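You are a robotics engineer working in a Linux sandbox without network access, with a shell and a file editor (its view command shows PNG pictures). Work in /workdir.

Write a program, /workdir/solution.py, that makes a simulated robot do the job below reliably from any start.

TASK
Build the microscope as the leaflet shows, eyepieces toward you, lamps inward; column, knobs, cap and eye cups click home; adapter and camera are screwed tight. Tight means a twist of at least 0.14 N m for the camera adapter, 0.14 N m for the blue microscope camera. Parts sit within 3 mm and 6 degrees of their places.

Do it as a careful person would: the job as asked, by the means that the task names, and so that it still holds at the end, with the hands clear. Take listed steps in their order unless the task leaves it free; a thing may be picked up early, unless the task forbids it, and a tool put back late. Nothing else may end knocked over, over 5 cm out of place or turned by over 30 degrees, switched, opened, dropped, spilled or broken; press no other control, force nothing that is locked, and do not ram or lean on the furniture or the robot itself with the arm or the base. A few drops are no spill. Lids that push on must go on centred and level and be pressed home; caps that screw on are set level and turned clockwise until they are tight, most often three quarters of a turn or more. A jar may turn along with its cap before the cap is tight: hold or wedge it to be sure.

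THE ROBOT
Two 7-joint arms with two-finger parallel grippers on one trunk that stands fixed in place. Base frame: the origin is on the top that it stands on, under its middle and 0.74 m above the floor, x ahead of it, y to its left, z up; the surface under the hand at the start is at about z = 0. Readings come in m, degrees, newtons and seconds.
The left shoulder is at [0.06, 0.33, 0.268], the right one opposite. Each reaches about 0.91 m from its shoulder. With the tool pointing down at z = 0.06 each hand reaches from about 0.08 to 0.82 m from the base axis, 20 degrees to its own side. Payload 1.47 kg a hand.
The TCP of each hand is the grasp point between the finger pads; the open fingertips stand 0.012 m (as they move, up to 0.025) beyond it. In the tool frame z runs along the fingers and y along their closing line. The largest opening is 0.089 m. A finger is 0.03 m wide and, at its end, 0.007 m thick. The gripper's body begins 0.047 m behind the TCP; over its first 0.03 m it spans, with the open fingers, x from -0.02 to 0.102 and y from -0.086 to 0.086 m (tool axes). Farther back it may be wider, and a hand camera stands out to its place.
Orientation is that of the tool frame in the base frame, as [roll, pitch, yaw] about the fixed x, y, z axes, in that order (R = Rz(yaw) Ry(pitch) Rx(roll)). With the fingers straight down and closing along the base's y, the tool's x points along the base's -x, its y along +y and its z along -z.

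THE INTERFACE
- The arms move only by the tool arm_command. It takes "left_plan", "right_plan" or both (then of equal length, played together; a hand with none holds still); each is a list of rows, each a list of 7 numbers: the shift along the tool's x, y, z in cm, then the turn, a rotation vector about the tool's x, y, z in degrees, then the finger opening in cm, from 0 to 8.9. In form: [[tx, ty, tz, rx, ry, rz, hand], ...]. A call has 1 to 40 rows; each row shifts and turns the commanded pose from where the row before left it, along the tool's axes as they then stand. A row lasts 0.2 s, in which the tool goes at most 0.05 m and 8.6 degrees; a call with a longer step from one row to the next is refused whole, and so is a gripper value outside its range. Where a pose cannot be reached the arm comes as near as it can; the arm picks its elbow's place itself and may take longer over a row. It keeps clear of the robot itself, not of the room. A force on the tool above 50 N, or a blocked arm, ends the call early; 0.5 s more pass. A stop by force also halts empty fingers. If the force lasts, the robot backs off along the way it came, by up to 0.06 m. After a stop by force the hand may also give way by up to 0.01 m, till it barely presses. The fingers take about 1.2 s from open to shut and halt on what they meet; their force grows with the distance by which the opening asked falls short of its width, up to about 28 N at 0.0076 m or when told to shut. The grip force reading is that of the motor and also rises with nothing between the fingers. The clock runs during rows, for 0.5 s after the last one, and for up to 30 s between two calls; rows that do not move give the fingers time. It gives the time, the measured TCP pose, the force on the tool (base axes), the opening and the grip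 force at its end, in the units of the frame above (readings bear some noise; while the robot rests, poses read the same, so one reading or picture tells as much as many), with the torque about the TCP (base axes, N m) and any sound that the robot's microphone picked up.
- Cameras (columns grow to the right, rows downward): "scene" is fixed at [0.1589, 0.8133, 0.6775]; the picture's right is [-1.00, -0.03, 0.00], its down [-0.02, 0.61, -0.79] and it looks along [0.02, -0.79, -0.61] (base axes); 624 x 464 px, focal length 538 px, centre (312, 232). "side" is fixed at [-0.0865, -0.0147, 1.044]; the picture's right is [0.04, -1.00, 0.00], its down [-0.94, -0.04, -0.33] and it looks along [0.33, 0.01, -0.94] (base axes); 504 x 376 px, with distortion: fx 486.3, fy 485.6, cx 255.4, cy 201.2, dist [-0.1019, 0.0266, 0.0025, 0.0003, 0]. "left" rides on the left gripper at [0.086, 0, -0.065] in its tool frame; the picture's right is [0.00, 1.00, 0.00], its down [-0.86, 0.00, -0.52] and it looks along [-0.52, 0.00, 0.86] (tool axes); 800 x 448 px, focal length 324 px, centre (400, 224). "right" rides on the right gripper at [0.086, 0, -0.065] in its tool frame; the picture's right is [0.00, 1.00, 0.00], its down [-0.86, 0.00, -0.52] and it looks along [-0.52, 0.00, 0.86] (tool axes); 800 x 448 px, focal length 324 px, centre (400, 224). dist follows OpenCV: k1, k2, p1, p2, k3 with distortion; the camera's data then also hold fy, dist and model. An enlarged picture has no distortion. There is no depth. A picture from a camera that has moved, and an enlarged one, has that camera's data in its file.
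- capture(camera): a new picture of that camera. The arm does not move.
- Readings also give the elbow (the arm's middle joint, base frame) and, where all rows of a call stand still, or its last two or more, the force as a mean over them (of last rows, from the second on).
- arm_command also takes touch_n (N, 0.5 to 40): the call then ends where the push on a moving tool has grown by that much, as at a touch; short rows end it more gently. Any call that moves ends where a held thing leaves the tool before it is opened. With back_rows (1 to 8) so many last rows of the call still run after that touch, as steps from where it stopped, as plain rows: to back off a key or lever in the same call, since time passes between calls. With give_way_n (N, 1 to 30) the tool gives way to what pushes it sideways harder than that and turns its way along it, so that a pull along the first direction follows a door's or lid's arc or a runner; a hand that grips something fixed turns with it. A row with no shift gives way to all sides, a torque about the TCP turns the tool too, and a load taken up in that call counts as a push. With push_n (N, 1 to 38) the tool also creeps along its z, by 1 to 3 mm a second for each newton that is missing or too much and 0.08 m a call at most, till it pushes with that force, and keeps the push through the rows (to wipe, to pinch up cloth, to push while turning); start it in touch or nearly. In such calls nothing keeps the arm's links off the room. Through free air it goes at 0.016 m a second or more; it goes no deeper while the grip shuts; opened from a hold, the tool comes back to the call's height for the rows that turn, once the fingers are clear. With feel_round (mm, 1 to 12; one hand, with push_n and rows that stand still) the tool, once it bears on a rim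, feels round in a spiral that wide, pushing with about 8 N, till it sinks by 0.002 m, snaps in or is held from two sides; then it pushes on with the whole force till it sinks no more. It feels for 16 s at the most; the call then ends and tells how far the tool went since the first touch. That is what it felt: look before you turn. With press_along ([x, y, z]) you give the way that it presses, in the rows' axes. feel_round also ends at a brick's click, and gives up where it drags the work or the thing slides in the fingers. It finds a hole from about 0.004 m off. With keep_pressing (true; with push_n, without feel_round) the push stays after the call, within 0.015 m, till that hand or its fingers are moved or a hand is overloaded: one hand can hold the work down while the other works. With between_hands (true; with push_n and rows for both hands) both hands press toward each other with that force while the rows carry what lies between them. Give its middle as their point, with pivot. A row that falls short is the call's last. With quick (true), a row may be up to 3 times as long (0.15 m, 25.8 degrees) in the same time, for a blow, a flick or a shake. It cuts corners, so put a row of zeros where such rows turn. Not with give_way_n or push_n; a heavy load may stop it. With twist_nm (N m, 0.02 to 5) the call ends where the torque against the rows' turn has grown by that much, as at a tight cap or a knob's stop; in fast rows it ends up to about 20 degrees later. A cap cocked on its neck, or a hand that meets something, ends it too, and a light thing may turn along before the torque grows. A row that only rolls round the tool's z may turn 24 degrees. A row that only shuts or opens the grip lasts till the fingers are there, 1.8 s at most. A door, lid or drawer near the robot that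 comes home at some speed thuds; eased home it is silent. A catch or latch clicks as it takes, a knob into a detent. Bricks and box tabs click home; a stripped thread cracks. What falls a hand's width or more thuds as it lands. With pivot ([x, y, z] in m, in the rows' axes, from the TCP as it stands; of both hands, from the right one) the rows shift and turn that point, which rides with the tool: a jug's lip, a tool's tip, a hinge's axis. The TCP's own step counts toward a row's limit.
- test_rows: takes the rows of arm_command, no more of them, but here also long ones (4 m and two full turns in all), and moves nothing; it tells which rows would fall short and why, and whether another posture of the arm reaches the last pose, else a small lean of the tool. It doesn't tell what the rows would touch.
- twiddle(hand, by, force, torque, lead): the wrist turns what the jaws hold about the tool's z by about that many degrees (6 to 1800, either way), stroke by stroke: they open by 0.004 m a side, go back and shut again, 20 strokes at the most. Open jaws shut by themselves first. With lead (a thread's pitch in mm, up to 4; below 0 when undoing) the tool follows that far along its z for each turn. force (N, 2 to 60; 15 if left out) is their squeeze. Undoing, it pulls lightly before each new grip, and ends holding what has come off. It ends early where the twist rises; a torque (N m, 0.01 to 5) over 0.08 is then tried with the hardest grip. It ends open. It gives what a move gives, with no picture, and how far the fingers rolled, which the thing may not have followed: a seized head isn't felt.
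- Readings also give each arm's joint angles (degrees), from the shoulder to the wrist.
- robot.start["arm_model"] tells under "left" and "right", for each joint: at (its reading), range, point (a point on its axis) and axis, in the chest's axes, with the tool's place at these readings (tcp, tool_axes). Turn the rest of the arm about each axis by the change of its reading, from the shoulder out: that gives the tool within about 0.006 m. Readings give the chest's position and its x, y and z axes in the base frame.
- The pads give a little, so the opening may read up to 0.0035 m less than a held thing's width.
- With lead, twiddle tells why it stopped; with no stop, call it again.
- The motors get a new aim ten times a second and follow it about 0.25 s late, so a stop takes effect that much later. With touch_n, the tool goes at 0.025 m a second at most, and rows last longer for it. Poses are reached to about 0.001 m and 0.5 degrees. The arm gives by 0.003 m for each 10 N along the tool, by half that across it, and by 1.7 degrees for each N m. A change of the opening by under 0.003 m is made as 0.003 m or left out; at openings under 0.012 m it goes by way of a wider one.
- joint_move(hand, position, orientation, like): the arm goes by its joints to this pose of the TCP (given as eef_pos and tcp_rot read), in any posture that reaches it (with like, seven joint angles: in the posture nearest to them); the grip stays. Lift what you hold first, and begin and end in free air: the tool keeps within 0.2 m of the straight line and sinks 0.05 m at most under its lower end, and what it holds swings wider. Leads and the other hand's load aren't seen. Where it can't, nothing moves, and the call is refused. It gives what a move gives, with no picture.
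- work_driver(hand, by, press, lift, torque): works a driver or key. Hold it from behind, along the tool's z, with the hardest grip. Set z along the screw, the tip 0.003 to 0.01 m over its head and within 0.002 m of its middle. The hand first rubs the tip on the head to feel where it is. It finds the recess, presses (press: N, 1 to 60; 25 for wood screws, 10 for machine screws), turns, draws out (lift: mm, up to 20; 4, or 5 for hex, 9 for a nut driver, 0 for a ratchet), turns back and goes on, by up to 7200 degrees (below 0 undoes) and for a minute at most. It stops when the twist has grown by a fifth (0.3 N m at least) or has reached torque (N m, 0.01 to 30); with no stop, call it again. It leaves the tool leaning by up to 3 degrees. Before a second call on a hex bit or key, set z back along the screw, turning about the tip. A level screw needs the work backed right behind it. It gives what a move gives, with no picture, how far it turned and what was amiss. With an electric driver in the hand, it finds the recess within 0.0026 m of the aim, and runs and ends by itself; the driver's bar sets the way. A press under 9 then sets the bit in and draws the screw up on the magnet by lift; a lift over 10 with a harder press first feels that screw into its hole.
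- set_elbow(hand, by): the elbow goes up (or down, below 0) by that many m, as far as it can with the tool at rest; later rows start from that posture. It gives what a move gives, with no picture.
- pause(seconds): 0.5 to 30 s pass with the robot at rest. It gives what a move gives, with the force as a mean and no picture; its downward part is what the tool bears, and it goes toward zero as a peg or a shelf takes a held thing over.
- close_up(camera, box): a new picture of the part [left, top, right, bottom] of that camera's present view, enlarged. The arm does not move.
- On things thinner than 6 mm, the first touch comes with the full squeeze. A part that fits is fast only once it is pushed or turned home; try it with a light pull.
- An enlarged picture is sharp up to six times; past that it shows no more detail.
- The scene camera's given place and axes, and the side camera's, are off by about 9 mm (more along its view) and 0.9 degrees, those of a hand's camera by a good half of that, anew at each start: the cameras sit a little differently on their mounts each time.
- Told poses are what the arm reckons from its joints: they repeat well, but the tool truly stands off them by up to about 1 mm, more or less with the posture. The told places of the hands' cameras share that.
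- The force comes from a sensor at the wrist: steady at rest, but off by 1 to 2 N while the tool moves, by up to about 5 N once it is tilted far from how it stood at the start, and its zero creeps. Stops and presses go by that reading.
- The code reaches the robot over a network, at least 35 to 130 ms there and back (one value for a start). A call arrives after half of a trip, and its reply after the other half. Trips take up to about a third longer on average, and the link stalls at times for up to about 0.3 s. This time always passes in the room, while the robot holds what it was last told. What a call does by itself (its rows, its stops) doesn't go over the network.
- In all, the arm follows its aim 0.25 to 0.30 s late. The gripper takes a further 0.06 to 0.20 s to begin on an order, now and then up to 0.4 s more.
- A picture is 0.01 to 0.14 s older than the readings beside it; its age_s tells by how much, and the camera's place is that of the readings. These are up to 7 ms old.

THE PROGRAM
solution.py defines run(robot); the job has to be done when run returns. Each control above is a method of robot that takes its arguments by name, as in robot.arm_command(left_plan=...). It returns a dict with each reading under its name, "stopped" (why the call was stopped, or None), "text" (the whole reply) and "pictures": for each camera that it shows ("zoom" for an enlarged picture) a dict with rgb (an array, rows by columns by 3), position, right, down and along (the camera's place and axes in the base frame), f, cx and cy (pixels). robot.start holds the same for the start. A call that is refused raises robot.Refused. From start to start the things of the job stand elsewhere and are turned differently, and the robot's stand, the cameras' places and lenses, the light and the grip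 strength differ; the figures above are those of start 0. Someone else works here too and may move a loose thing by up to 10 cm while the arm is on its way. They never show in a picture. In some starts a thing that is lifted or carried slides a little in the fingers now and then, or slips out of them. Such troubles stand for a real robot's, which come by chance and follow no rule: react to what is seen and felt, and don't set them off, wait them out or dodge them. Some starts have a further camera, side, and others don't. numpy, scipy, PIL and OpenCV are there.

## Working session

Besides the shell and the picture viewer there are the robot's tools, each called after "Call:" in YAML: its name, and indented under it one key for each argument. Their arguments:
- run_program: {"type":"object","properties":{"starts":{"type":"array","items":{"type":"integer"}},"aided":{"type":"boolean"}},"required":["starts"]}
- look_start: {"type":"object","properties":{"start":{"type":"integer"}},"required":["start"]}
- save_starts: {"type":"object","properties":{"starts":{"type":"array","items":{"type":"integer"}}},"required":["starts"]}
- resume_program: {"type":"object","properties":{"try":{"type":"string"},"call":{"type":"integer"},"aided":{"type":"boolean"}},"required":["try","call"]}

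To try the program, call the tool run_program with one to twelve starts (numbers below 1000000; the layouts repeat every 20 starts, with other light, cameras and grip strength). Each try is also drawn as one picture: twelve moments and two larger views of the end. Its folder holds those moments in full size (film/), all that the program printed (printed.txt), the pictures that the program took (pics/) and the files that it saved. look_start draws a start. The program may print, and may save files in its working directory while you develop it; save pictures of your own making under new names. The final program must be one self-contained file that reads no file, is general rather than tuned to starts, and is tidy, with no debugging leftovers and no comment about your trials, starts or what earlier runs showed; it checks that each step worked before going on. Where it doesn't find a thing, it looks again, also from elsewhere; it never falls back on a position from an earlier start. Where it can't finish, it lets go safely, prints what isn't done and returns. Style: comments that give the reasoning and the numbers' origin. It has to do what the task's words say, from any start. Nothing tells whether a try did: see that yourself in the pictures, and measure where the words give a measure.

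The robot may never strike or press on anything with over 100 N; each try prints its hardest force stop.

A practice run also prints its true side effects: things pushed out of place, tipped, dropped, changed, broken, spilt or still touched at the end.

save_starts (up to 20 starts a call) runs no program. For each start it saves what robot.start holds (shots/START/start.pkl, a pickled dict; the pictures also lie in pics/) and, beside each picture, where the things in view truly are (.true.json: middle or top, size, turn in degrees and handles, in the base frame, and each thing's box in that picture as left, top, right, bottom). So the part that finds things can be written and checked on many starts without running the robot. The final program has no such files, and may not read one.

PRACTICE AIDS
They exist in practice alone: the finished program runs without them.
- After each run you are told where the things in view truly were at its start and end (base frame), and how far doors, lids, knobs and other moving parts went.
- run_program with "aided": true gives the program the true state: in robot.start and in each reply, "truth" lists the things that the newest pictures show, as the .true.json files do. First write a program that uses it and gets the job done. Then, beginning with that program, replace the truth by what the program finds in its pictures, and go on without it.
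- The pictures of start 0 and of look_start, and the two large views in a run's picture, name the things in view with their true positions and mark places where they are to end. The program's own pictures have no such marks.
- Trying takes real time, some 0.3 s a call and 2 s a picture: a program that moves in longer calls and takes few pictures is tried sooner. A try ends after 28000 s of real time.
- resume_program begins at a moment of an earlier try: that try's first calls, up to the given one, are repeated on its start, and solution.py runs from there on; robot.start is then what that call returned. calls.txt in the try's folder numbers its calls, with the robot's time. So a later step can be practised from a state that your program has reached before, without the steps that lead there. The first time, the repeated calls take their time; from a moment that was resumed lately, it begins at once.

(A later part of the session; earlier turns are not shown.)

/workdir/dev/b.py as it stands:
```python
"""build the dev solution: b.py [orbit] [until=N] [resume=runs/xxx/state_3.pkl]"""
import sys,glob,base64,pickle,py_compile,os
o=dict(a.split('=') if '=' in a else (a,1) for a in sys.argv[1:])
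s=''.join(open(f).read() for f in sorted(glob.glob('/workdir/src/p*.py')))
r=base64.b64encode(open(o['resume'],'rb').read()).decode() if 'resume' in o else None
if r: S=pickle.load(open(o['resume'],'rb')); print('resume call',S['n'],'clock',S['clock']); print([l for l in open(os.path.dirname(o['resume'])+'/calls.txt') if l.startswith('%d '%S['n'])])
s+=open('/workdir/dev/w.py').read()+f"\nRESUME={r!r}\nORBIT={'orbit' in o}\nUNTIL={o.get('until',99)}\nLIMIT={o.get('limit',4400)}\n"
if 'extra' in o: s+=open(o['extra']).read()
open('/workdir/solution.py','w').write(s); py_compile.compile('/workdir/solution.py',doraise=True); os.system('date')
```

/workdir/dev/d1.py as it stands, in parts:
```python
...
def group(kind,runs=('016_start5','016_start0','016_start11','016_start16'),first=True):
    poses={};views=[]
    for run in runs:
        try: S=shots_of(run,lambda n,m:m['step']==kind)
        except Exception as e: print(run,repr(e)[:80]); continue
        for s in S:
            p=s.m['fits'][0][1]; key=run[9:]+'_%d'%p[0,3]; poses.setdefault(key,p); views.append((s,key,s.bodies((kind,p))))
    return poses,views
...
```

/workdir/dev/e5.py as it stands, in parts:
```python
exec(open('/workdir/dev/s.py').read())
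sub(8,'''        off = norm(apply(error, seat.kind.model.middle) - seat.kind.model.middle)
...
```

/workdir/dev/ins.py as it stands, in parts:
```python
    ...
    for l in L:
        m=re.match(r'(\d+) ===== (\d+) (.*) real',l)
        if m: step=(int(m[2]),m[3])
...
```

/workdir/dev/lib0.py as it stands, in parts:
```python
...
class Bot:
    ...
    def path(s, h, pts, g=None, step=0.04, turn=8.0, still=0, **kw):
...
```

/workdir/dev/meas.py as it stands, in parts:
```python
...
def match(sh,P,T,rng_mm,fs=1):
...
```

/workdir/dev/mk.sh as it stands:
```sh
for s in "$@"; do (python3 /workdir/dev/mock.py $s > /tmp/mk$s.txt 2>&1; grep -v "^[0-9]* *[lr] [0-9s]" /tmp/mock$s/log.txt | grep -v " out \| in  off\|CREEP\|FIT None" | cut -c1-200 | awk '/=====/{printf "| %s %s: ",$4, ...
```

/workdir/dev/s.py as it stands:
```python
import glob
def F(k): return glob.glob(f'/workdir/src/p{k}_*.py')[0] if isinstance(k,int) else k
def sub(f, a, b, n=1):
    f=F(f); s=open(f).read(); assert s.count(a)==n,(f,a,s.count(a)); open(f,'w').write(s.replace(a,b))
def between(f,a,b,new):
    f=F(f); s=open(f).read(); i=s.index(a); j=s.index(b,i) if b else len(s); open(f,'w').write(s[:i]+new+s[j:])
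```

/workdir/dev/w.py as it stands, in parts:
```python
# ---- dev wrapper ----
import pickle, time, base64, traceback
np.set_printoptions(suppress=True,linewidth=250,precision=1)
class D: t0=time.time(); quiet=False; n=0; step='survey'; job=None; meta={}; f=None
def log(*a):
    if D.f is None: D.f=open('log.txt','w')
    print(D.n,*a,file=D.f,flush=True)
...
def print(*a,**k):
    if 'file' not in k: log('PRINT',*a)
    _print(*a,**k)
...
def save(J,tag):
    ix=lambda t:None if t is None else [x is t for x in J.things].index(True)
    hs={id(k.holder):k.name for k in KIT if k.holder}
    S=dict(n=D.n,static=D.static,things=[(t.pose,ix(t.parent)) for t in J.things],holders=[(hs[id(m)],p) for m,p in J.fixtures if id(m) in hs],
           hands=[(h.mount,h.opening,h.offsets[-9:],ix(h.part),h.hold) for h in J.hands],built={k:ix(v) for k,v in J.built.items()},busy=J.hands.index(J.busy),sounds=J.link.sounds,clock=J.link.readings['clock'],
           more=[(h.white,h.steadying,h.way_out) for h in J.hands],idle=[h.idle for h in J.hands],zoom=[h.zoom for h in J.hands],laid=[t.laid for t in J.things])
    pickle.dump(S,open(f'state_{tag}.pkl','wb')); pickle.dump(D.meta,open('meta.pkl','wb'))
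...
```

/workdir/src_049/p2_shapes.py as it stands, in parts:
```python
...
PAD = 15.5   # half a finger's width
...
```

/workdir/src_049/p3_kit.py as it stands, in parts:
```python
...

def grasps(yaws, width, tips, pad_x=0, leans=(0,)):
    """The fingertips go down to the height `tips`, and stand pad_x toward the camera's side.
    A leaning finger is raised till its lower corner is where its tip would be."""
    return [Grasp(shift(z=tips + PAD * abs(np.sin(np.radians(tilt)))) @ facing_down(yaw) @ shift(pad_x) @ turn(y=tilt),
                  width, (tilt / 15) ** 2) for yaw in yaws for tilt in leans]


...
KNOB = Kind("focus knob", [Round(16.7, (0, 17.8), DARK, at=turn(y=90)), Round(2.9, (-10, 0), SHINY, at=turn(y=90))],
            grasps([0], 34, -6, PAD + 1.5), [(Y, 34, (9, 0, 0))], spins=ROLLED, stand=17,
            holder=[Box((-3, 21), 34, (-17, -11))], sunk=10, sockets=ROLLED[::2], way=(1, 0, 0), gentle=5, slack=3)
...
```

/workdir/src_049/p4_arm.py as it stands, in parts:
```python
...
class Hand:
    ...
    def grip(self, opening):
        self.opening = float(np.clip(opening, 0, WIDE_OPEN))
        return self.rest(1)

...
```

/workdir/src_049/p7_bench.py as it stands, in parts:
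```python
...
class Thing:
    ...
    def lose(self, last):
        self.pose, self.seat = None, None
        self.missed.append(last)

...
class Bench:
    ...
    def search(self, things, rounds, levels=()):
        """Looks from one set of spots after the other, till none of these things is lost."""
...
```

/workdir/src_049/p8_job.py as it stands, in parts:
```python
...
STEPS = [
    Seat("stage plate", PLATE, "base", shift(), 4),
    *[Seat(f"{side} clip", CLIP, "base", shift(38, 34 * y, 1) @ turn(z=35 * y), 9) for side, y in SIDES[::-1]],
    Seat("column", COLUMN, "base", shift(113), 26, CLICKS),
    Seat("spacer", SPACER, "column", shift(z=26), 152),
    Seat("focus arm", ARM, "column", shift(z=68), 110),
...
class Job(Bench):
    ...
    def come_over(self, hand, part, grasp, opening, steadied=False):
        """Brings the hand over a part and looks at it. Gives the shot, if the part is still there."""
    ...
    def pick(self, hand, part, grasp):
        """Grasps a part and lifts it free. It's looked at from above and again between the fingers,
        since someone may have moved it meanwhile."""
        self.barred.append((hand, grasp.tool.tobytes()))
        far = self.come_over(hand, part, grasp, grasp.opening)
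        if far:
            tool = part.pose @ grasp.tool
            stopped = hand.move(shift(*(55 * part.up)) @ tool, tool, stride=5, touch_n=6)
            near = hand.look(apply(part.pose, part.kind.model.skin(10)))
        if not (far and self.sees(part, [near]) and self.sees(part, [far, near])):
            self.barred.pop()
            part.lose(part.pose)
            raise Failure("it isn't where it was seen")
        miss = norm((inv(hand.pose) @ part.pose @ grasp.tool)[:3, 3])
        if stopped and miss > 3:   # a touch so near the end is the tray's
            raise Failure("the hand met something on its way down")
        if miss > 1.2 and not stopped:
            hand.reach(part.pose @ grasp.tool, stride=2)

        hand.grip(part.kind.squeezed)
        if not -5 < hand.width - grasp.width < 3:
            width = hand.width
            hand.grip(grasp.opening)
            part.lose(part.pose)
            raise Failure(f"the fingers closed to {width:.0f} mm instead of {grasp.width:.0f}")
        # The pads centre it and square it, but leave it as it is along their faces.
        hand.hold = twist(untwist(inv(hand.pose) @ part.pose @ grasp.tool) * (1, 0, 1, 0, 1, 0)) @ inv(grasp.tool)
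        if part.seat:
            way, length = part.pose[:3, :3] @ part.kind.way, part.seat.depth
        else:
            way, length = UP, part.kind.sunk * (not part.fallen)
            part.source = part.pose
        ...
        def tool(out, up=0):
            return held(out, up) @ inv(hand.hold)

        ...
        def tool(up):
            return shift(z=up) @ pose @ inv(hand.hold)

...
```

```bash
cd /workdir; cat > /tmp/e.py <<'E'
exec(open('/workdir/dev/s.py').read())
sub(3,"def grasps(yaws, width, tips, pad_x=0, leans=(0,)):","def grasps(yaws, width, tips, pad_x=0, leans=(0,), spare=14):")
sub(3,"width, (tilt / 15) ** 2) for yaw in yaws","width, (tilt / 15) ** 2, spare) for yaw in yaws")
sub(3,"grasps([0], 34, -6, PAD + 1.5), [(Y","grasps([0], 34, -6, PAD + 1.5, spare=10), [(Y")
sub(8,'''        self.barred.append((hand, grasp.tool.tobytes()))
        far = self.come_over(hand, part, grasp, grasp.opening)
''','''        # What went wrong before may have been a finger on a neighbour, so every other time they open less.
        opening = min(grasp.opening, grasp.width + 8) if len(self.barred) % 2 else grasp.opening
        self.barred.append((hand, grasp.tool.tobytes()))
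        far = self.come_over(hand, part, grasp, opening)
''')
sub(8,'''            width = hand.width
            hand.grip(grasp.opening)
            part.lose(part.pose)''','''            width = hand.width
            hand.grip(opening)
            part.lose(part.pose)''')
E
python3 /tmp/e.py; awk 'length>120' src/*; cat > dev/xp.py <<'E'
# the program's own run, with logging hooks
_init=Job.__init__
def __init__(self,robot):
    D.static={k:v for k,v in robot.start.items() if k not in('pictures','text','truth')}; D.static['pictures']={h:{k:robot.start['pictures'][h][k] for k in('f','cx','cy')} for h in('left','right')}
    D.job=self; _init(self,robot)
Job.__init__=__init__
_do=Job.do
def do(self,seat):
    D.step=seat.name; save(self,STEPS.index(seat)); log('=====',STEPS.index(seat),seat.name,'real %.0f'%(time.time()-D.t0)); _do(self,seat)
Job.do=do
def run(robot):
    try: plain_run(robot); log('SOUNDS',D.job.link.sounds)
    except Exception as e: log(traceback.format_exc()); print('FAILED',D.step,repr(e)[:200])
    finally: pickle.dump(D.meta,open('meta.pkl','wb'))
E
grep -q plain_run dev/w.py || sed -i 's/^import pickle, time, base64, traceback$/import pickle, time, base64, traceback\nplain_run=run/' dev/w.py; python3 dev/b.py limit=5500 extra=dev/xp.py; timeout 400 bash dev/mk.sh 0 3 | cut -c1-2500
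```

```text
All parts are fitted.
1332.0999999999985 528
| stage plate: left L22/22 y-30>-30 1.7s | right clip: left L24/24 y30>-5 6.0s | left clip: left L24/24 y-0>35 1.4s | column real: left L0/0 y0>0 0.4s | spacer real: left L29/29 y-90>-90 0.6s | focus arm: left L0/0 y180>180 0.2s | left knob: left L0/1 y-90>90 0.2s | right knob: left L0/1 y90>-90 0.1s | column cap: left L0/0 y97>90 0.2s | left lamp: right L0/0 y90>90 0.2s | right lamp: right L0/0 y90>-90 0.1s | objective real: right L0/1 y60>150 0.6s | head real: right L0/1 y0>0 0.2s 302 HEAD 0.0 -0.0 True
302 HEADSET 0 0
| camera adapter: right L0/1 y180>-150 1.6s | camera real: right L0/1 y90>180 0.6s 340 HEAD 0.0 -0.0 True
340 HEADSET -18 0.7
350 HEAD -18.0 0.7 True
350 HEADSET -5 0.6
363 HEAD -5.0 0.6 True
363 HEADSET 4 0
379 HEAD 4.0 -0.0 True
379 HEADSET 0 3
388 HEAD 0.0 3.0 True
388 HEADSET 0 -3
406 HEAD 0.0 -3.0 True
406 HEADSET 0 0
| left eyepiece: right L24/19 y30>-27 8.8s | right eyepiece: right L24/12 y30>-0 3.1s | left eye: right L24/19 y-0>-27 10.0s | right eye: right L24/12 y-0>-0 3.8s 494 HEAD 0.0 -0.0 True
494 HEADSET -12.5 0.2
510 HEAD -12.5 0.2 True
510 HEADSET 6 0
526 HEAD 6.0 -0.0 True
526 HEADSET 0 0
528 PRINT All parts are fitted.
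528 SOUNDS ['snap', 'snap', 'snap', 'snap', 'snap', 'snap']
528 PRINT 1332.0999999999985 528

All parts are fitted.
1348.4999999999986 533
| stage plate: left L22/22 y-150>-150 2.9s | right clip: left L24/24 y30>-5 8.3s | left clip: left L24/24 y-0>35 1.7s | column real: left L0/0 y0>0 0.2s | spacer real: left L29/29 y-103>-90 0.3s | focus arm: left L0/0 y180>180 0.2s | left knob: left L0/1 y-90>90 0.2s | right knob: left L0/1 y90>-90 0.1s | column cap: left L0/0 y79>90 0.6s | left lamp: right L0/0 y90>90 0.2s | right lamp: right L0/0 y90>-90 0.1s | objective real: right L0/1 y90>150 0.5s | head real: right L0/1 y0>0 0.2s 304 HEAD 0.0 0.0 True
304 HEADSET 0 0
| camera adapter: right L0/1 y180>-150 1.6s | camera real: right L0/1 y107>180 0.7s 342 HEAD 0.0 0.0 True
342 HEADSET -21 0.7
353 HEAD -21.0 0.7 True
353 HEADSET -5 0.6
366 HEAD -5.0 0.6 True
366 HEADSET 7 0
382 HEAD 7.0 0.0 True
382 HEADSET 0 3
391 HEAD 0.0 3.0 True
391 HEADSET 0 -3
409 HEAD 0.0 -3.0 True
409 HEADSET 0 0
| left eyepiece: right L24/19 y30>-27 12.5s | right eyepiece: right L24/12 y30>-0 2.7s | left eye: right L24/19 y-0>-27 6.5s | right eye: right L24/12 y-0>-0 1.5s 499 HEAD 0.0 0.0 True
499 HEADSET -12.5 0.2
515 HEAD -12.5 0.2 True
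515 HEADSET 6 0
531 HEAD 6.0 0.0 True
531 HEADSET 0 0
533 PRINT All parts are fitted.
533 SOUNDS ['snap', 'snap', 'snap', 'snap', 'snap', 'snap']
533 PRINT 1348.4999999999986 533

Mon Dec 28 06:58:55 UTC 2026
```

```bash
cd /workdir; rm -rf src_052; cp -r src src_052; python3 dev/b.py limit=5500 extra=dev/xp.py; grep -n "^LIMIT\|^UNTIL\|^RESUME\|^plain_run" solution.py
```

```text
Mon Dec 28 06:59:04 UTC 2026
2373:plain_run=run
2516:RESUME=None
2518:UNTIL=99
2519:LIMIT=5500
```

Call:
run_program:
  starts: [152,276,417,503]

```text
start 152: the program ran to its end; ended at 1980 s after 970 calls; force stops 0; side effects: none; picture: runs/052_start152/film.png
truly, at the start (base frame, m): stage plate middle [0.204, 0.264, 0.009], turned -98.0 degrees; stage clip middle [0.203, 0.335, 0.019], turned -90.0 degrees; stage clip middle [0.203, 0.39, 0.019], turned -90.0 degrees; spot lamp middle [0.272, -0.158, 0.045], turned -90.0 degrees; spot lamp middle [0.272, -0.224, 0.045], turned -90.0 degrees; height spacer middle [0.312, 0.23, 0.025], turned -82.0 degrees; focus arm middle [0.34, 0.314, 0.026], turned -90.0 degrees; objective lens middle [0.385, -0.074, 0.03], turned -98.0 degrees; microscope head middle [0.379, -0.178, 0.056], turned -90.0 degrees; eyepiece middle [0.198, -0.148, 0.03], turned -90.0 degrees; eyepiece middle [0.198, -0.214, 0.03], turned -90.0 degrees; microscope column middle [0.37, 0.402, 0.093], turned -90.0 degrees; focus knob middle [0.19, -0.075, 0.021], turned 0.0 degrees; focus knob middle [0.256, -0.065, 0.021], turned 0.0 degrees; column cap middle [0.396, 0.234, 0.011], turned -87.0 degrees; rubber eye cup middle [0.21, -0.27, 0.013], turned -85.0 degrees
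truly, at the end (base frame, m): stage plate middle [0.263, 0.09, 0.029], turned -128.0 degrees; stage clip middle [0.292, 0.117, 0.038], turned -56.0 degrees; stage clip middle [0.291, 0.063, 0.038], turned -126.0 degrees; spot lamp middle [0.257, 0.148, 0.065], turned -90.0 degrees; spot lamp middle [0.256, 0.033, 0.065], turned 90.0 degrees; height spacer middle [0.376, 0.089, 0.071], turned 90.0 degrees; focus arm middle [0.313, 0.09, 0.113], turned -90.0 degrees; objective lens middle [0.263, 0.09, 0.119], turned -38.0 degrees; microscope head middle [0.252, 0.09, 0.173], turned -91.0 degrees; eyepiece middle [0.21, 0.122, 0.217], turned -145.0 degrees; eyepiece middle [0.209, 0.06, 0.217], turned -118.0 degrees; microscope column middle [0.376, 0.09, 0.113], turned -90.0 degrees; focus knob middle [0.346, 0.058, 0.114], turned -180.0 degrees; focus knob middle [0.346, 0.121, 0.114], turned -180.0 degrees; column cap middle [0.376, 0.09, 0.201], turned -90.0 degrees; rubber eye cup middle [0.193, 0.06, 0.239], turned -86.0 degrees
The stage plate: it isn't where it was seen.
The left clip: it is turned by -7 degrees.
The focus arm: it isn't where it was seen.
All parts are fitted.

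start 276: the program ran to its end; ended at 1587 s after 796 calls; force stops 0; side effects: none; picture: runs/052_start276/film.png
truly, at the start (base frame, m): stage plate middle [0.2, 0.258, 0.009], turned -92.0 degrees; stage clip middle [0.203, 0.335, 0.019], turned -90.0 degrees; stage clip middle [0.203, 0.39, 0.019], turned -90.0 degrees; spot lamp middle [0.272, -0.158, 0.045], turned -90.0 degrees; spot lamp middle [0.272, -0.224, 0.045], turned -90.0 degrees; height spacer middle [0.298, 0.226, 0.025], turned -86.0 degrees; focus arm middle [0.34, 0.314, 0.026], turned -90.0 degrees; objective lens middle [0.39, -0.078, 0.03], turned -88.0 degrees; microscope head middle [0.379, -0.178, 0.056], turned -90.0 degrees; eyepiece middle [0.198, -0.148, 0.03], turned -90.0 degrees; eyepiece middle [0.198, -0.214, 0.03], turned -90.0 degrees; microscope column middle [0.37, 0.402, 0.093], turned -90.0 degrees; focus knob middle [0.19, -0.075, 0.021], turned 0.0 degrees; focus knob middle [0.256, -0.065, 0.021], turned 0.0 degrees; column cap middle [0.356, 0.235, 0.011], turned -80.0 degrees; rubber eye cup middle [0.206, -0.286, 0.013], turned -83.0 degrees
truly, at the end (base frame, m): stage plate middle [0.262, 0.09, 0.029], turned -93.0 degrees; stage clip middle [0.291, 0.117, 0.038], turned -55.0 degrees; stage clip middle [0.291, 0.063, 0.038], turned -127.0 degrees; spot lamp middle [0.257, 0.148, 0.065], turned -90.0 degrees; spot lamp middle [0.256, 0.033, 0.065], turned 90.0 degrees; height spacer middle [0.376, 0.09, 0.071], turned 90.0 degrees; focus arm middle [0.313, 0.09, 0.113], turned -90.0 degrees; objective lens middle [0.263, 0.09, 0.119], turned -27.0 degrees; microscope head middle [0.251, 0.091, 0.173], turned -91.0 degrees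; eyepiece middle [0.21, 0.122, 0.217], turned -147.0 degrees; eyepiece middle [0.209, 0.061, 0.217], turned -117.0 degrees; microscope column middle [0.376, 0.09, 0.113], turned -90.0 degrees; focus knob middle [0.345, 0.059, 0.114], turned 180.0 degrees; focus knob middle [0.346, 0.121, 0.114], turned 180.0 degrees; column cap middle [0.375, 0.09, 0.201], turned -90.0 degrees; rubber eye cup middle [0.193, 0.061, 0.239], turned -84.0 degrees
All parts are fitted.

start 417: the program ran to its end; ended at 1570 s after 771 calls; force stops 0; side effects: none; picture: runs/052_start417/film.png
truly, at the start (base frame, m): stage plate middle [0.202, 0.267, 0.009], turned -99.0 degrees; stage clip middle [0.203, 0.335, 0.019], turned -90.0 degrees; stage clip middle [0.203, 0.39, 0.019], turned -90.0 degrees; spot lamp middle [0.272, -0.158, 0.045], turned -90.0 degrees; spot lamp middle [0.272, -0.224, 0.045], turned -90.0 degrees; height spacer middle [0.297, 0.231, 0.025], turned -91.0 degrees; focus arm middle [0.34, 0.314, 0.026], turned -90.0 degrees; objective lens middle [0.386, -0.048, 0.03], turned -89.0 degrees; microscope head middle [0.379, -0.178, 0.056], turned -90.0 degrees; eyepiece middle [0.198, -0.148, 0.03], turned -90.0 degrees; eyepiece middle [0.198, -0.214, 0.03], turned -90.0 degrees; microscope column middle [0.37, 0.402, 0.093], turned -90.0 degrees; focus knob middle [0.19, -0.075, 0.021], turned 0.0 degrees; focus knob middle [0.256, -0.065, 0.021], turned 0.0 degrees; column cap middle [0.35, 0.232, 0.011], turned -96.0 degrees; rubber eye cup middle [0.208, -0.271, 0.013], turned -76.0 degrees
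truly, at the end (base frame, m): stage plate middle [0.262, 0.09, 0.029], turned -98.0 degrees; stage clip middle [0.291, 0.117, 0.038], turned -55.0 degrees; stage clip middle [0.291, 0.063, 0.038], turned -125.0 degrees; spot lamp middle [0.257, 0.148, 0.065], turned -90.0 degrees; spot lamp middle [0.256, 0.032, 0.065], turned 90.0 degrees; height spacer middle [0.376, 0.09, 0.071], turned -90.0 degrees; focus arm middle [0.313, 0.09, 0.113], turned -90.0 degrees; objective lens middle [0.263, 0.091, 0.119], turned -29.0 degrees; microscope head middle [0.251, 0.091, 0.173], turned -90.0 degrees; eyepiece middle [0.209, 0.122, 0.217], turned -146.0 degrees; eyepiece middle [0.209, 0.06, 0.217], turned -115.0 degrees; microscope column middle [0.376, 0.09, 0.113], turned -90.0 degrees; focus knob middle [0.345, 0.059, 0.114], turned 180.0 degrees; focus knob middle [0.346, 0.121, 0.114], turned 180.0 degrees; column cap middle [0.375, 0.09, 0.201], turned -90.0 degrees; rubber eye cup middle [0.193, 0.06, 0.239], turned -78.0 degrees
The objective: it isn't where it was seen.
All parts are fitted.

start 503: the program ran to its end; ended at 1572 s after 768 calls; force stops 0; side effects: none; picture: runs/052_start503/film.png
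truly, at the start (base frame, m): stage plate middle [0.203, 0.263, 0.009], turned -75.0 degrees; stage clip middle [0.203, 0.335, 0.019], turned -90.0 degrees; stage clip middle [0.203, 0.39, 0.019], turned -90.0 degrees; spot lamp middle [0.272, -0.158, 0.045], turned -90.0 degrees; spot lamp middle [0.272, -0.224, 0.045], turned -90.0 degrees; height spacer middle [0.307, 0.234, 0.025], turned -103.0 degrees; focus arm middle [0.34, 0.314, 0.026], turned -90.0 degrees; objective lens middle [0.39, -0.073, 0.03], turned -91.0 degrees; microscope head middle [0.379, -0.178, 0.056], turned -90.0 degrees; eyepiece middle [0.198, -0.148, 0.03], turned -90.0 degrees; eyepiece middle [0.198, -0.214, 0.03], turned -90.0 degrees; microscope column middle [0.37, 0.402, 0.093], turned -90.0 degrees; focus knob middle [0.19, -0.075, 0.021], turned 0.0 degrees; focus knob middle [0.256, -0.065, 0.021], turned 0.0 degrees; column cap middle [0.374, 0.231, 0.011], turned -101.0 degrees; rubber eye cup middle [0.198, -0.292, 0.013], turned -90.0 degrees
truly, at the end (base frame, m): stage plate middle [0.263, 0.09, 0.029], turned -74.0 degrees; stage clip middle [0.291, 0.117, 0.038], turned -55.0 degrees; stage clip middle [0.291, 0.063, 0.038], turned -126.0 degrees; spot lamp middle [0.257, 0.148, 0.065], turned -90.0 degrees; spot lamp middle [0.257, 0.033, 0.065], turned 90.0 degrees; height spacer middle [0.376, 0.09, 0.071], turned -90.0 degrees; focus arm middle [0.313, 0.09, 0.113], turned -90.0 degrees; objective lens middle [0.263, 0.091, 0.119], turned -32.0 degrees; microscope head middle [0.252, 0.091, 0.173], turned -91.0 degrees; eyepiece middle [0.21, 0.122, 0.217], turned -145.0 degrees; eyepiece middle [0.209, 0.061, 0.217], turned -117.0 degrees; microscope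 column middle [0.376, 0.09, 0.113], turned -90.0 degrees; focus knob middle [0.346, 0.059, 0.114], turned 180.0 degrees; focus knob middle [0.346, 0.122, 0.114], turned 180.0 degrees; column cap middle [0.376, 0.09, 0.201], turned -91.0 degrees; rubber eye cup middle [0.194, 0.061, 0.239], turned -87.0 degrees
All parts are fitted.
```

```bash
cd /workdir; cat src/p*.py > solution.py; python3 -c "import ast;ast.parse(open('/workdir/solution.py').read())"; for r in runs/052*; do echo == $r; grep -a "PRINT\|SOUNDS\| HEAD " $r/log.txt | cut -c1-150; grep -a " FIT " $r/log.txt | tail -7 | cut -c1-120; ls $r/film | tail -3 | tr '\n' ' '; echo; done
```

```text
== runs/052_start152
49 PRINT The stage plate: it isn't where it was seen.
131 PRINT The left clip: it is turned by -7 degrees.
257 PRINT The focus arm: it isn't where it was seen.
577 HEAD 0.5 -0.1 True
745 HEAD -8.0 -0.2 True
758 HEAD -0.7 -0.0 True
967 HEAD -0.7 -0.4 True
970 PRINT All parts are fitted.
970 SOUNDS ['snap', 'pop', 'snap', 'snap', 'snap', 'snap', 'snap', 'snap']
575 FIT None [ 0.5  0.4  0.7 -0.2 -0.  -0.1] head 0.5 -0.6
671 FIT None [-0.1  0.1  0.3 -0.1  0.2  5.4] head -5.2 -0.3
743 FIT None [-0.6 -0.9  2.5  0.1  0.1  4.9] head -5.2 -0.3
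784 FIT None [-0.4 -0.2  1.1 -0.1 -0.2  0.5] head -1.3 0.2
811 FIT None [-0.7 -0.1  0.7 -0.3 -0.2 -0.2] head -1.0 0.3
868 FIT None [-0.3  1.1  2.2 -0.3  0.  -0. ] head -1.0 0.3
951 FIT None [-1.4  0.5  2.1 -0.9 -0.  -0.7] head -1.0 0.3
09_1417s.png 10_1689s.png 11_1980s.png 
== runs/052_start276
453 HEAD 0.2 0.1 True
598 HEAD -8.4 0.2 True
610 HEAD -0.3 0.7 True
793 HEAD -1.0 -0.1 True
796 PRINT All parts are fitted.
796 SOUNDS ['snap', 'snap', 'snap', 'snap', 'snap', 'snap']
451 FIT None [ 0.  -0.4  0.8 -0.2 -0.  -0.1] head 0.2 -0.4
522 FIT None [-0.1  0.1 -0.4 -0.3 -0.1  4.1] head -4.2 0.7
596 FIT None [-0.2 -1.7  2.5 -0.   0.3  2.5] head -4.2 0.8
636 FIT None [-0.2  0.4  0.9  0.2 -0.3  0.2] head -0.6 0.6
663 FIT None [-1.1  0.2  0.3  0.  -0.1  0.1] head -0.5 0.8
692 FIT None [-0.5  0.9  2.7 -0.1 -0.  -0. ] head -0.5 0.8
776 FIT None [-0.8  0.   2.2 -0.1  0.1 -0. ] head -0.5 0.8
09_1210s.png 10_1423s.png 11_1587s.png 
== runs/052_start417
360 PRINT The objective: it isn't where it was seen.
433 HEAD 0.6 0.4 True
575 HEAD -6.3 0.5 True
587 HEAD -0.3 0.9 True
768 HEAD -0.1 0.5 True
771 PRINT All parts are fitted.
771 SOUNDS ['snap', 'snap', 'snap', 'snap', 'snap', 'snap']
431 FIT None [-0.   0.1  0.5 -0.   0.2  0.4] head 0.7 0.0
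502 FIT None [ 0.   0.  -0.3 -0.2  0.1  5.6] head -5.3 0.9
573 FIT None [-0.6 -0.2  2.   0.1  0.3  8. ] head -5.3 1.0
614 FIT None [ 0.2 -0.3  1.3 -0.1 -0.2  0.1] head -0.4 0.4
642 FIT None [ 0.1  0.2  1.1  0.  -0.3  0.1] head -0.3 0.4
669 FIT None [-0.4  0.1  2.  -0.   0.2 -0. ] head -0.3 0.4
746 FIT None [-0.8  0.2  1.8  0.   0.1 -0. ] head -0.3 0.4
09_1186s.png 10_1386s.png 11_1570s.png 
== runs/052_start503
421 HEAD -0.1 0.4 True
567 HEAD -7.8 0.9 True
582 HEAD -0.1 1.2 True
765 HEAD -0.6 0.6 True
768 PRINT All parts are fitted.
768 SOUNDS ['snap', 'snap', 'snap', 'snap', 'snap', 'snap']
419 FIT None [ 0.   0.3  1.1 -0.1  0.2 -0.1] head 0.1 -0.2
493 FIT None [-0.1  0.1 -0.2 -0.2 -0.   3.1] head -3.5 0.9
565 FIT None [-0.4 -1.4  2.4  0.1  0.4 -1.2] head -3.5 1.0
609 FIT None [-0.7 -0.1  0.9 -0.1  0.   0.2] head -0.5 1.0
635 FIT None [-0.4  0.1  0.7 -0.1 -0.3 -0. ] head -0.2 1.0
662 FIT None [-0.4  0.5  2.4 -0.1 -0.  -0. ] head -0.2 0.9
747 FIT None [-0.9 -0.3  2.2 -0.2  0.1 -0. ] head -0.2 0.9
09_1174s.png 10_1373s.png 11_1572s.png 
```

View /workdir/runs/052_start152/film.png

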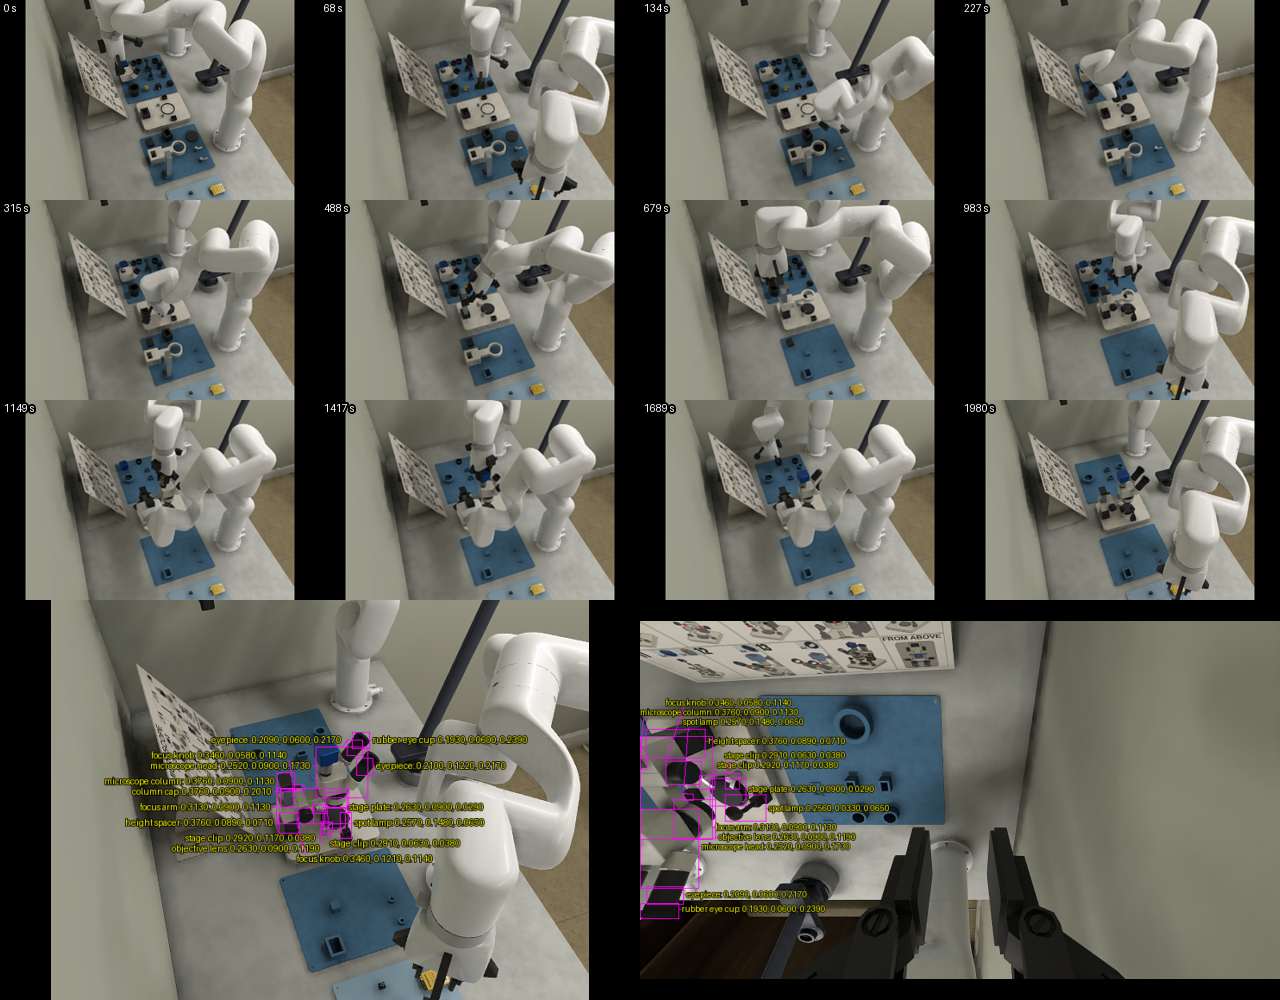

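```bash
cd /workdir; python3 - <<'E'
import re,glob,cv2,numpy as np,os
ims=[]
for r in sorted(glob.glob('runs/052*')):
    L=open(r+'/log.txt').read().split('\n'); step=None; out={}
    for l in L:
        m=re.search(r'===== (\d+)',l)
        if m: step=int(m.group(1))
        if step in(13,14) and re.match(r'\d+ +r ',l):
            m=re.search(r'p \[([^\]]*)\].*M \[([^\]]*)\] w([\d.]+)',l)
            if m: out.setdefault(step,[]).append((float(m.group(2).split(',')[2]),float(m.group(1).split()[2]),int(l.split()[0])))
    print(r,{k:(max(v),'idle %.2f'%v[0][0],'first z in thread',[x[1] for x in v if x[0]>0.03][:1]) for k,v in out.items()})
    f=sorted([f for f in glob.glob(r+'/pics/*.png') if '/000_' not in f],key=lambda f:int(os.path.basename(f).split('_')[0]))[-1]
    im=cv2.imread(f); im=(255*(im/255.)**.7).astype('u1'); cv2.putText(im,r[5:],(4,16),0,.6,(0,255,255)); ims.append(im)
    e=cv2.imread(sorted(glob.glob(r+'/film/*.png'))[-1]); h,w=e.shape[:2]; ims.append(cv2.resize(e[int(.25*h):int(.7*h),int(.25*w):int(.75*w)],(600,im.shape[0]),interpolation=cv2.INTER_CUBIC))
H=max(i.shape[0] for i in ims)
rows=[np.hstack(ims[i:i+2]) for i in range(0,8,2)]; W=min(r.shape[1] for r in rows)
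cv2.imwrite('pics/end052.png',np.vstack([r[:,:W] for r in rows]))
E
awk '$1>=49 && $1<=58' runs/052_start152/log.txt | cut -c1-200;  awk '$1>=120 && $1<=135' runs/052_start152/log.txt | cut -c1-200; awk '$1>=250 && $1<=268' runs/052_start152/log.txt | cut -c1-200; grep -a "pop" runs/052_start152/log.txt | cut -c1-260
```

```text
runs/052_start152 {13: ((0.2, 235.7, 661), 'idle -0.01', 'first z in thread', [235.6]), 14: ((0.18, 271.9, 733), 'idle -0.03', 'first z in thread', [272.0])}
runs/052_start276 {13: ((0.22, 239.3, 512), 'idle 0.01', 'first z in thread', [241.6]), 14: ((0.22, 272.1, 586), 'idle 0.01', 'first z in thread', [273.1])}
runs/052_start417 {13: ((0.19, 235.6, 493), 'idle -0.01', 'first z in thread', [236.4]), 14: ((0.19, 272.2, 564), 'idle -0.01', 'first z in thread', [272.8])}
runs/052_start503 {13: ((0.21, 235.4, 485), 'idle 0.00', 'first z in thread', [236.3]), 14: ((0.21, 273.6, 557), 'idle -0.02', 'first z in thread', [274.0])}
49 SEE stage plate [49] False met [0.05, 0.03, 0.0, 0.05, 0.05, 0.06] moved [ 0.  0.  0. -0. -0.  0.] at [205.  263.5   4.   -0.   -0.    0.1]
49 PRINT The stage plate: it isn't where it was seen.
50    l 5  t132 p [201.9 262.9 102.2] y-150 F [-0.3  0.3  0.1] M [-0.05, -0.01, 0.03] w72.1    
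51    l 1  t134 p [201.9 262.9 102.1] y-150 F [-0.3  0.2  0.1] M [-0.03, -0.01, 0.03] w88.7    
52    l swing  t138 p [323.5 208.5 319.5] y-33 F [ 0.1  0.3 -0.4] M [-0.06, 0.02, 0.01] w88.7 q [ 27 -17   0 118  -3 102  -6]  
53    l swing  t142 p [245.1 153.2 279.6] y90 F [-0.1  0.7 -1. ] M [-0.04, -0.06, -0.05] w88.7 q [ 55 -22   3 130 -15  98 149]  
55    l swing  t143 p [230.  224.1 280. ] y90 F [-0.2  0.6 -0.9] M [-0.03, -0.06, -0.06] w88.7 q [ 51 -36   3 141 -17 100 143]  ['LIKE [ 55. -36.   0. 141. -18. 101. 146.]']
57    l swing  t145 p [245.6 294.1 279.5] y90 F [-0.2  0.5 -0.8] M [-0.03, -0.07, -0.06] w88.7 q [ 44 -46  -1 147 -23 100 134]  
58 FIND stage plate [array([262. , 293.7,   4. ,  -0. ,  -0. ,   0.1])] [(0.96, 0.71, 0), (0.85, 0.72, 3), (0.86, 0.71, 3), (0.71, 0.81, 176)]
58 CHOSE left lean 12/12 w 58 yaw 30 to 0 1.6s
120    l 5 {'touch_n': 5} t267 p [306.5 129.7  84.7] y35 F [-0.2  0.2  0.4] M [-0.02, -0.02, 0.05] w12.8    
120    in  off [-0.8 -0.2 20.1]
125 CREEP [-0.3 -0.5 -0. ] -> [ 0.1  0.7 -0. ] 0.4 p [306.9 130.9  76. ] F [-0.4  0.3 -0.2]
126    l 20 {'touch_n': 8} t278 p [306.8 130.8  65.1] y35 F [-0.5  0.1  0.9] M [0.0, 0.01, 0.03] w12.8    ['TOUCH']
126    out off [0.1 0.6 0.5]
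127    l 1  t279 p [306.8 130.8  65. ] y35 F [-0.2  0.1  0.3] M [-0.02, 0.0, 0.03] w24.8    
128    l 5  t281 p [306.7 131.3 135.1] y35 F [-0.2  0.3 -0.3] M [-0.06, 0.02, 0.06] w24.8    
129 SEE base [129] True met [0.94] moved [-0.1  0.1  0.4 -0.  -0.   0. ] at [260.2  90.3  24.4  -0.   -0.    0. ]
129 SEE stage clip [129] True met [0.94] moved [-0.3 -0.   0.1 -0.1 -0.4 -6.4] at [297.9 124.5  25.1   0.1  -0.4  28.6]
129 FIT is turned by -6 degrees [-0.1  0.4 -0.2 -0.  -0.4 -6.4] 
130    l 4  t283 p [343.7  95.9 157.8] y35 F [ 0.   0.6 -0.1] M [-0.1, 0.05, 0.06] w24.8    
131 SEE base [129, 131] True met [0.93] moved [ 0.   0.   0.  -0.  -0.1 -0. ] at [260.3  90.3  24.4  -0.   -0.1   0. ]
131 SEE stage clip [129, 131] True met [0.9] moved [ 0.3 -0.1  0.3 -0.4 -0.1 -0.4] at [298.2 124.5  25.4  -0.2  -0.7  28.2]
131 FIT is turned by -7 degrees [ 0.1  0.2 -0.  -0.4 -0.5 -6.8] 
131 PRINT The left clip: it is turned by -7 degrees.
131 CHOSE left lean 15/16 w 13 yaw 28 to 35 0.9s
132    l 1  t286 p [343.7  96.  157.7] y35 F [ 0.   0.5 -0.1] M [-0.08, 0.05, 0.06] w20.7    
133    l swing  t287 p [302.8 127.9 134.6] y28 F [-0.2  0.5 -0.1] M [-0.08, 0.01, 0.04] w20.7 q [ 31 -16   0 150  17  55  49]  
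134 SEE stage clip [134] True met [0.93] moved [ 0.  -0.2 -0.1  0.2 -0.2 -0.5] at [298.3 124.3  25.3  -0.1  -0.9  27.7]
135    l 18 {'touch_n': 6} t292 p [303.4 127.6  64.5] y28 F [0.  0.2 0.2] M [-0.04, 0.02, 0.03] w20.7    
250    l 31 {'touch_n': 8} t494 p [343.5  90.4  96.4] y-180 F [1.  1.9 0.9] M [0.08, -0.01, 0.03] w44.0    ['TOUCH']
250    out off [-1.1 -1.4  0.2]
251    l 1  t495 p [343.2  89.5  96.1] y-180 F [ 0.3  0.6 -0.6] M [-0.07, -0.03, -0.05] w55.9    
252    l 8  t497 p [340.5  91.2 248. ] y-180 F [ 0.2  0.5 -1.4] M [-0.06, -0.09, -0.03] w55.9    
253 SEE column [253] True met [0.91] moved [-0.6  1.4 -0.  -0.   0.  -0. ] at [373.   90.1  24.   -0.    0.   -0.1]
253 SEE height spacer [253] True met [0.99] moved [-0.8 -0.3  0.4 -0.   0.1  0. ] at [373.4  89.9  50.4  -0.    0.1  -0. ]
253 FIT None [ 0.5 -0.2  0.4 -0.   0.1  0.1] 
253 ===== 5 focus arm real 843
253 CHOSE left lean 0/0 w 54 yaw -180 to 180 0.1s
254    l 1  t499 p [340.5  91.2 247.8] y-180 F [ 0.1  0.4 -1.2] M [-0.04, -0.1, -0.02] w68.0    
255    l swing  t501 p [354.8 202.5 247.4] y180 F [ 0.1  0.4 -0.8] M [-0.04, -0.03, -0.01] w68.0 q [  52  -42  -19  150  -27   63 -132]  
256    l swing  t502 p [368.4 314.1 115.9] y-180 F [-0.2  0.5 -0.3] M [-0.08, -0.03, 0.01] w68.0 q [  41  -27  -40  157  -24   46 -159]  
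257 SEE focus arm [257] False met [0.15, 0.22, 0.18, 0.26, 0.08, 0.39] moved [ 0. -0.  0.  0.  0.  0.] at [403.2 314.3   4.    0.   -0.    0. ]
257 PRINT The focus arm: it isn't where it was seen.
258    l 3  t504 p [368.6 314.5 116. ] y-180 F [-0.1  0.4 -0.2] M [-0.06, -0.02, 0.01] w68.0    
259    l 1  t505 p [368.6 314.5 116. ] y-180 F [-0.2  0.5 -0.2] M [-0.06, -0.04, 0.02] w88.7    
260    l swing  t512 p [400.5 204.6 279.6] y90 F [-0.3  0.9 -1.5] M [-0.01, -0.08, -0.06] w88.7 q [ 31  -9   5 120 -24  89 131]  ['LIKE [ 37.  -9.   0. 120. -25.  89. 131.]']
262    l swing  t514 p [363.3 274.2 279.5] y90 F [-0.3  0.3 -0.8] M [0.02, -0.09, -0.05] w88.7 q [ 31 -23   0 133 -26  88 126]  
264    l swing  t516 p [400.3 344.8 279.7] y90 F [-0.1  0.7 -0.9] M [-0.03, -0.07, -0.05] w88.7 q [ 19 -22  -2 133 -30  81 116]  
265 FIND focus arm [array([421.4, 314.4,   4.5,   0.2,  -0. ,  -2.6])] [(0.84, 0.79, 0), (0.84, 0.73, 0), (0.85, 0.71, 0), (0.52, 0.77, 180)]
265 CHOSE left lean 0/0 w 54 yaw 177 to 180 0.1s
266    l 1  t547 p [400.  344.2 279.4] y90 F [-0.1  0.8 -0.9] M [-0.06, -0.08, -0.05] w68.0    
267    l swing  t554 p [387.3 316.3 116.4] y177 F [ 0.1  0.7 -0.6] M [-0.1, -0.01, 0.0] w68.0 q [  42  -22  -40  154  -20   45 -165]  
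268 SEE focus arm [268] True met [0.95] moved [ 0.1  0.1 -0.2 -0.   0.   0. ] at [421.5 314.5   4.3   0.2  -0.   -2.6]
326    l 13 {'touch_n': 9} t653 p [337.8  90.2 136.8] y-179 F [ 1.  -0.1 -2.6] M [-0.11, -0.04, -0.02] w54.1    ['heard: pop', 'TOUCH']
970 SOUNDS ['snap', 'pop', 'snap', 'snap', 'snap', 'snap', 'snap', 'snap']
```

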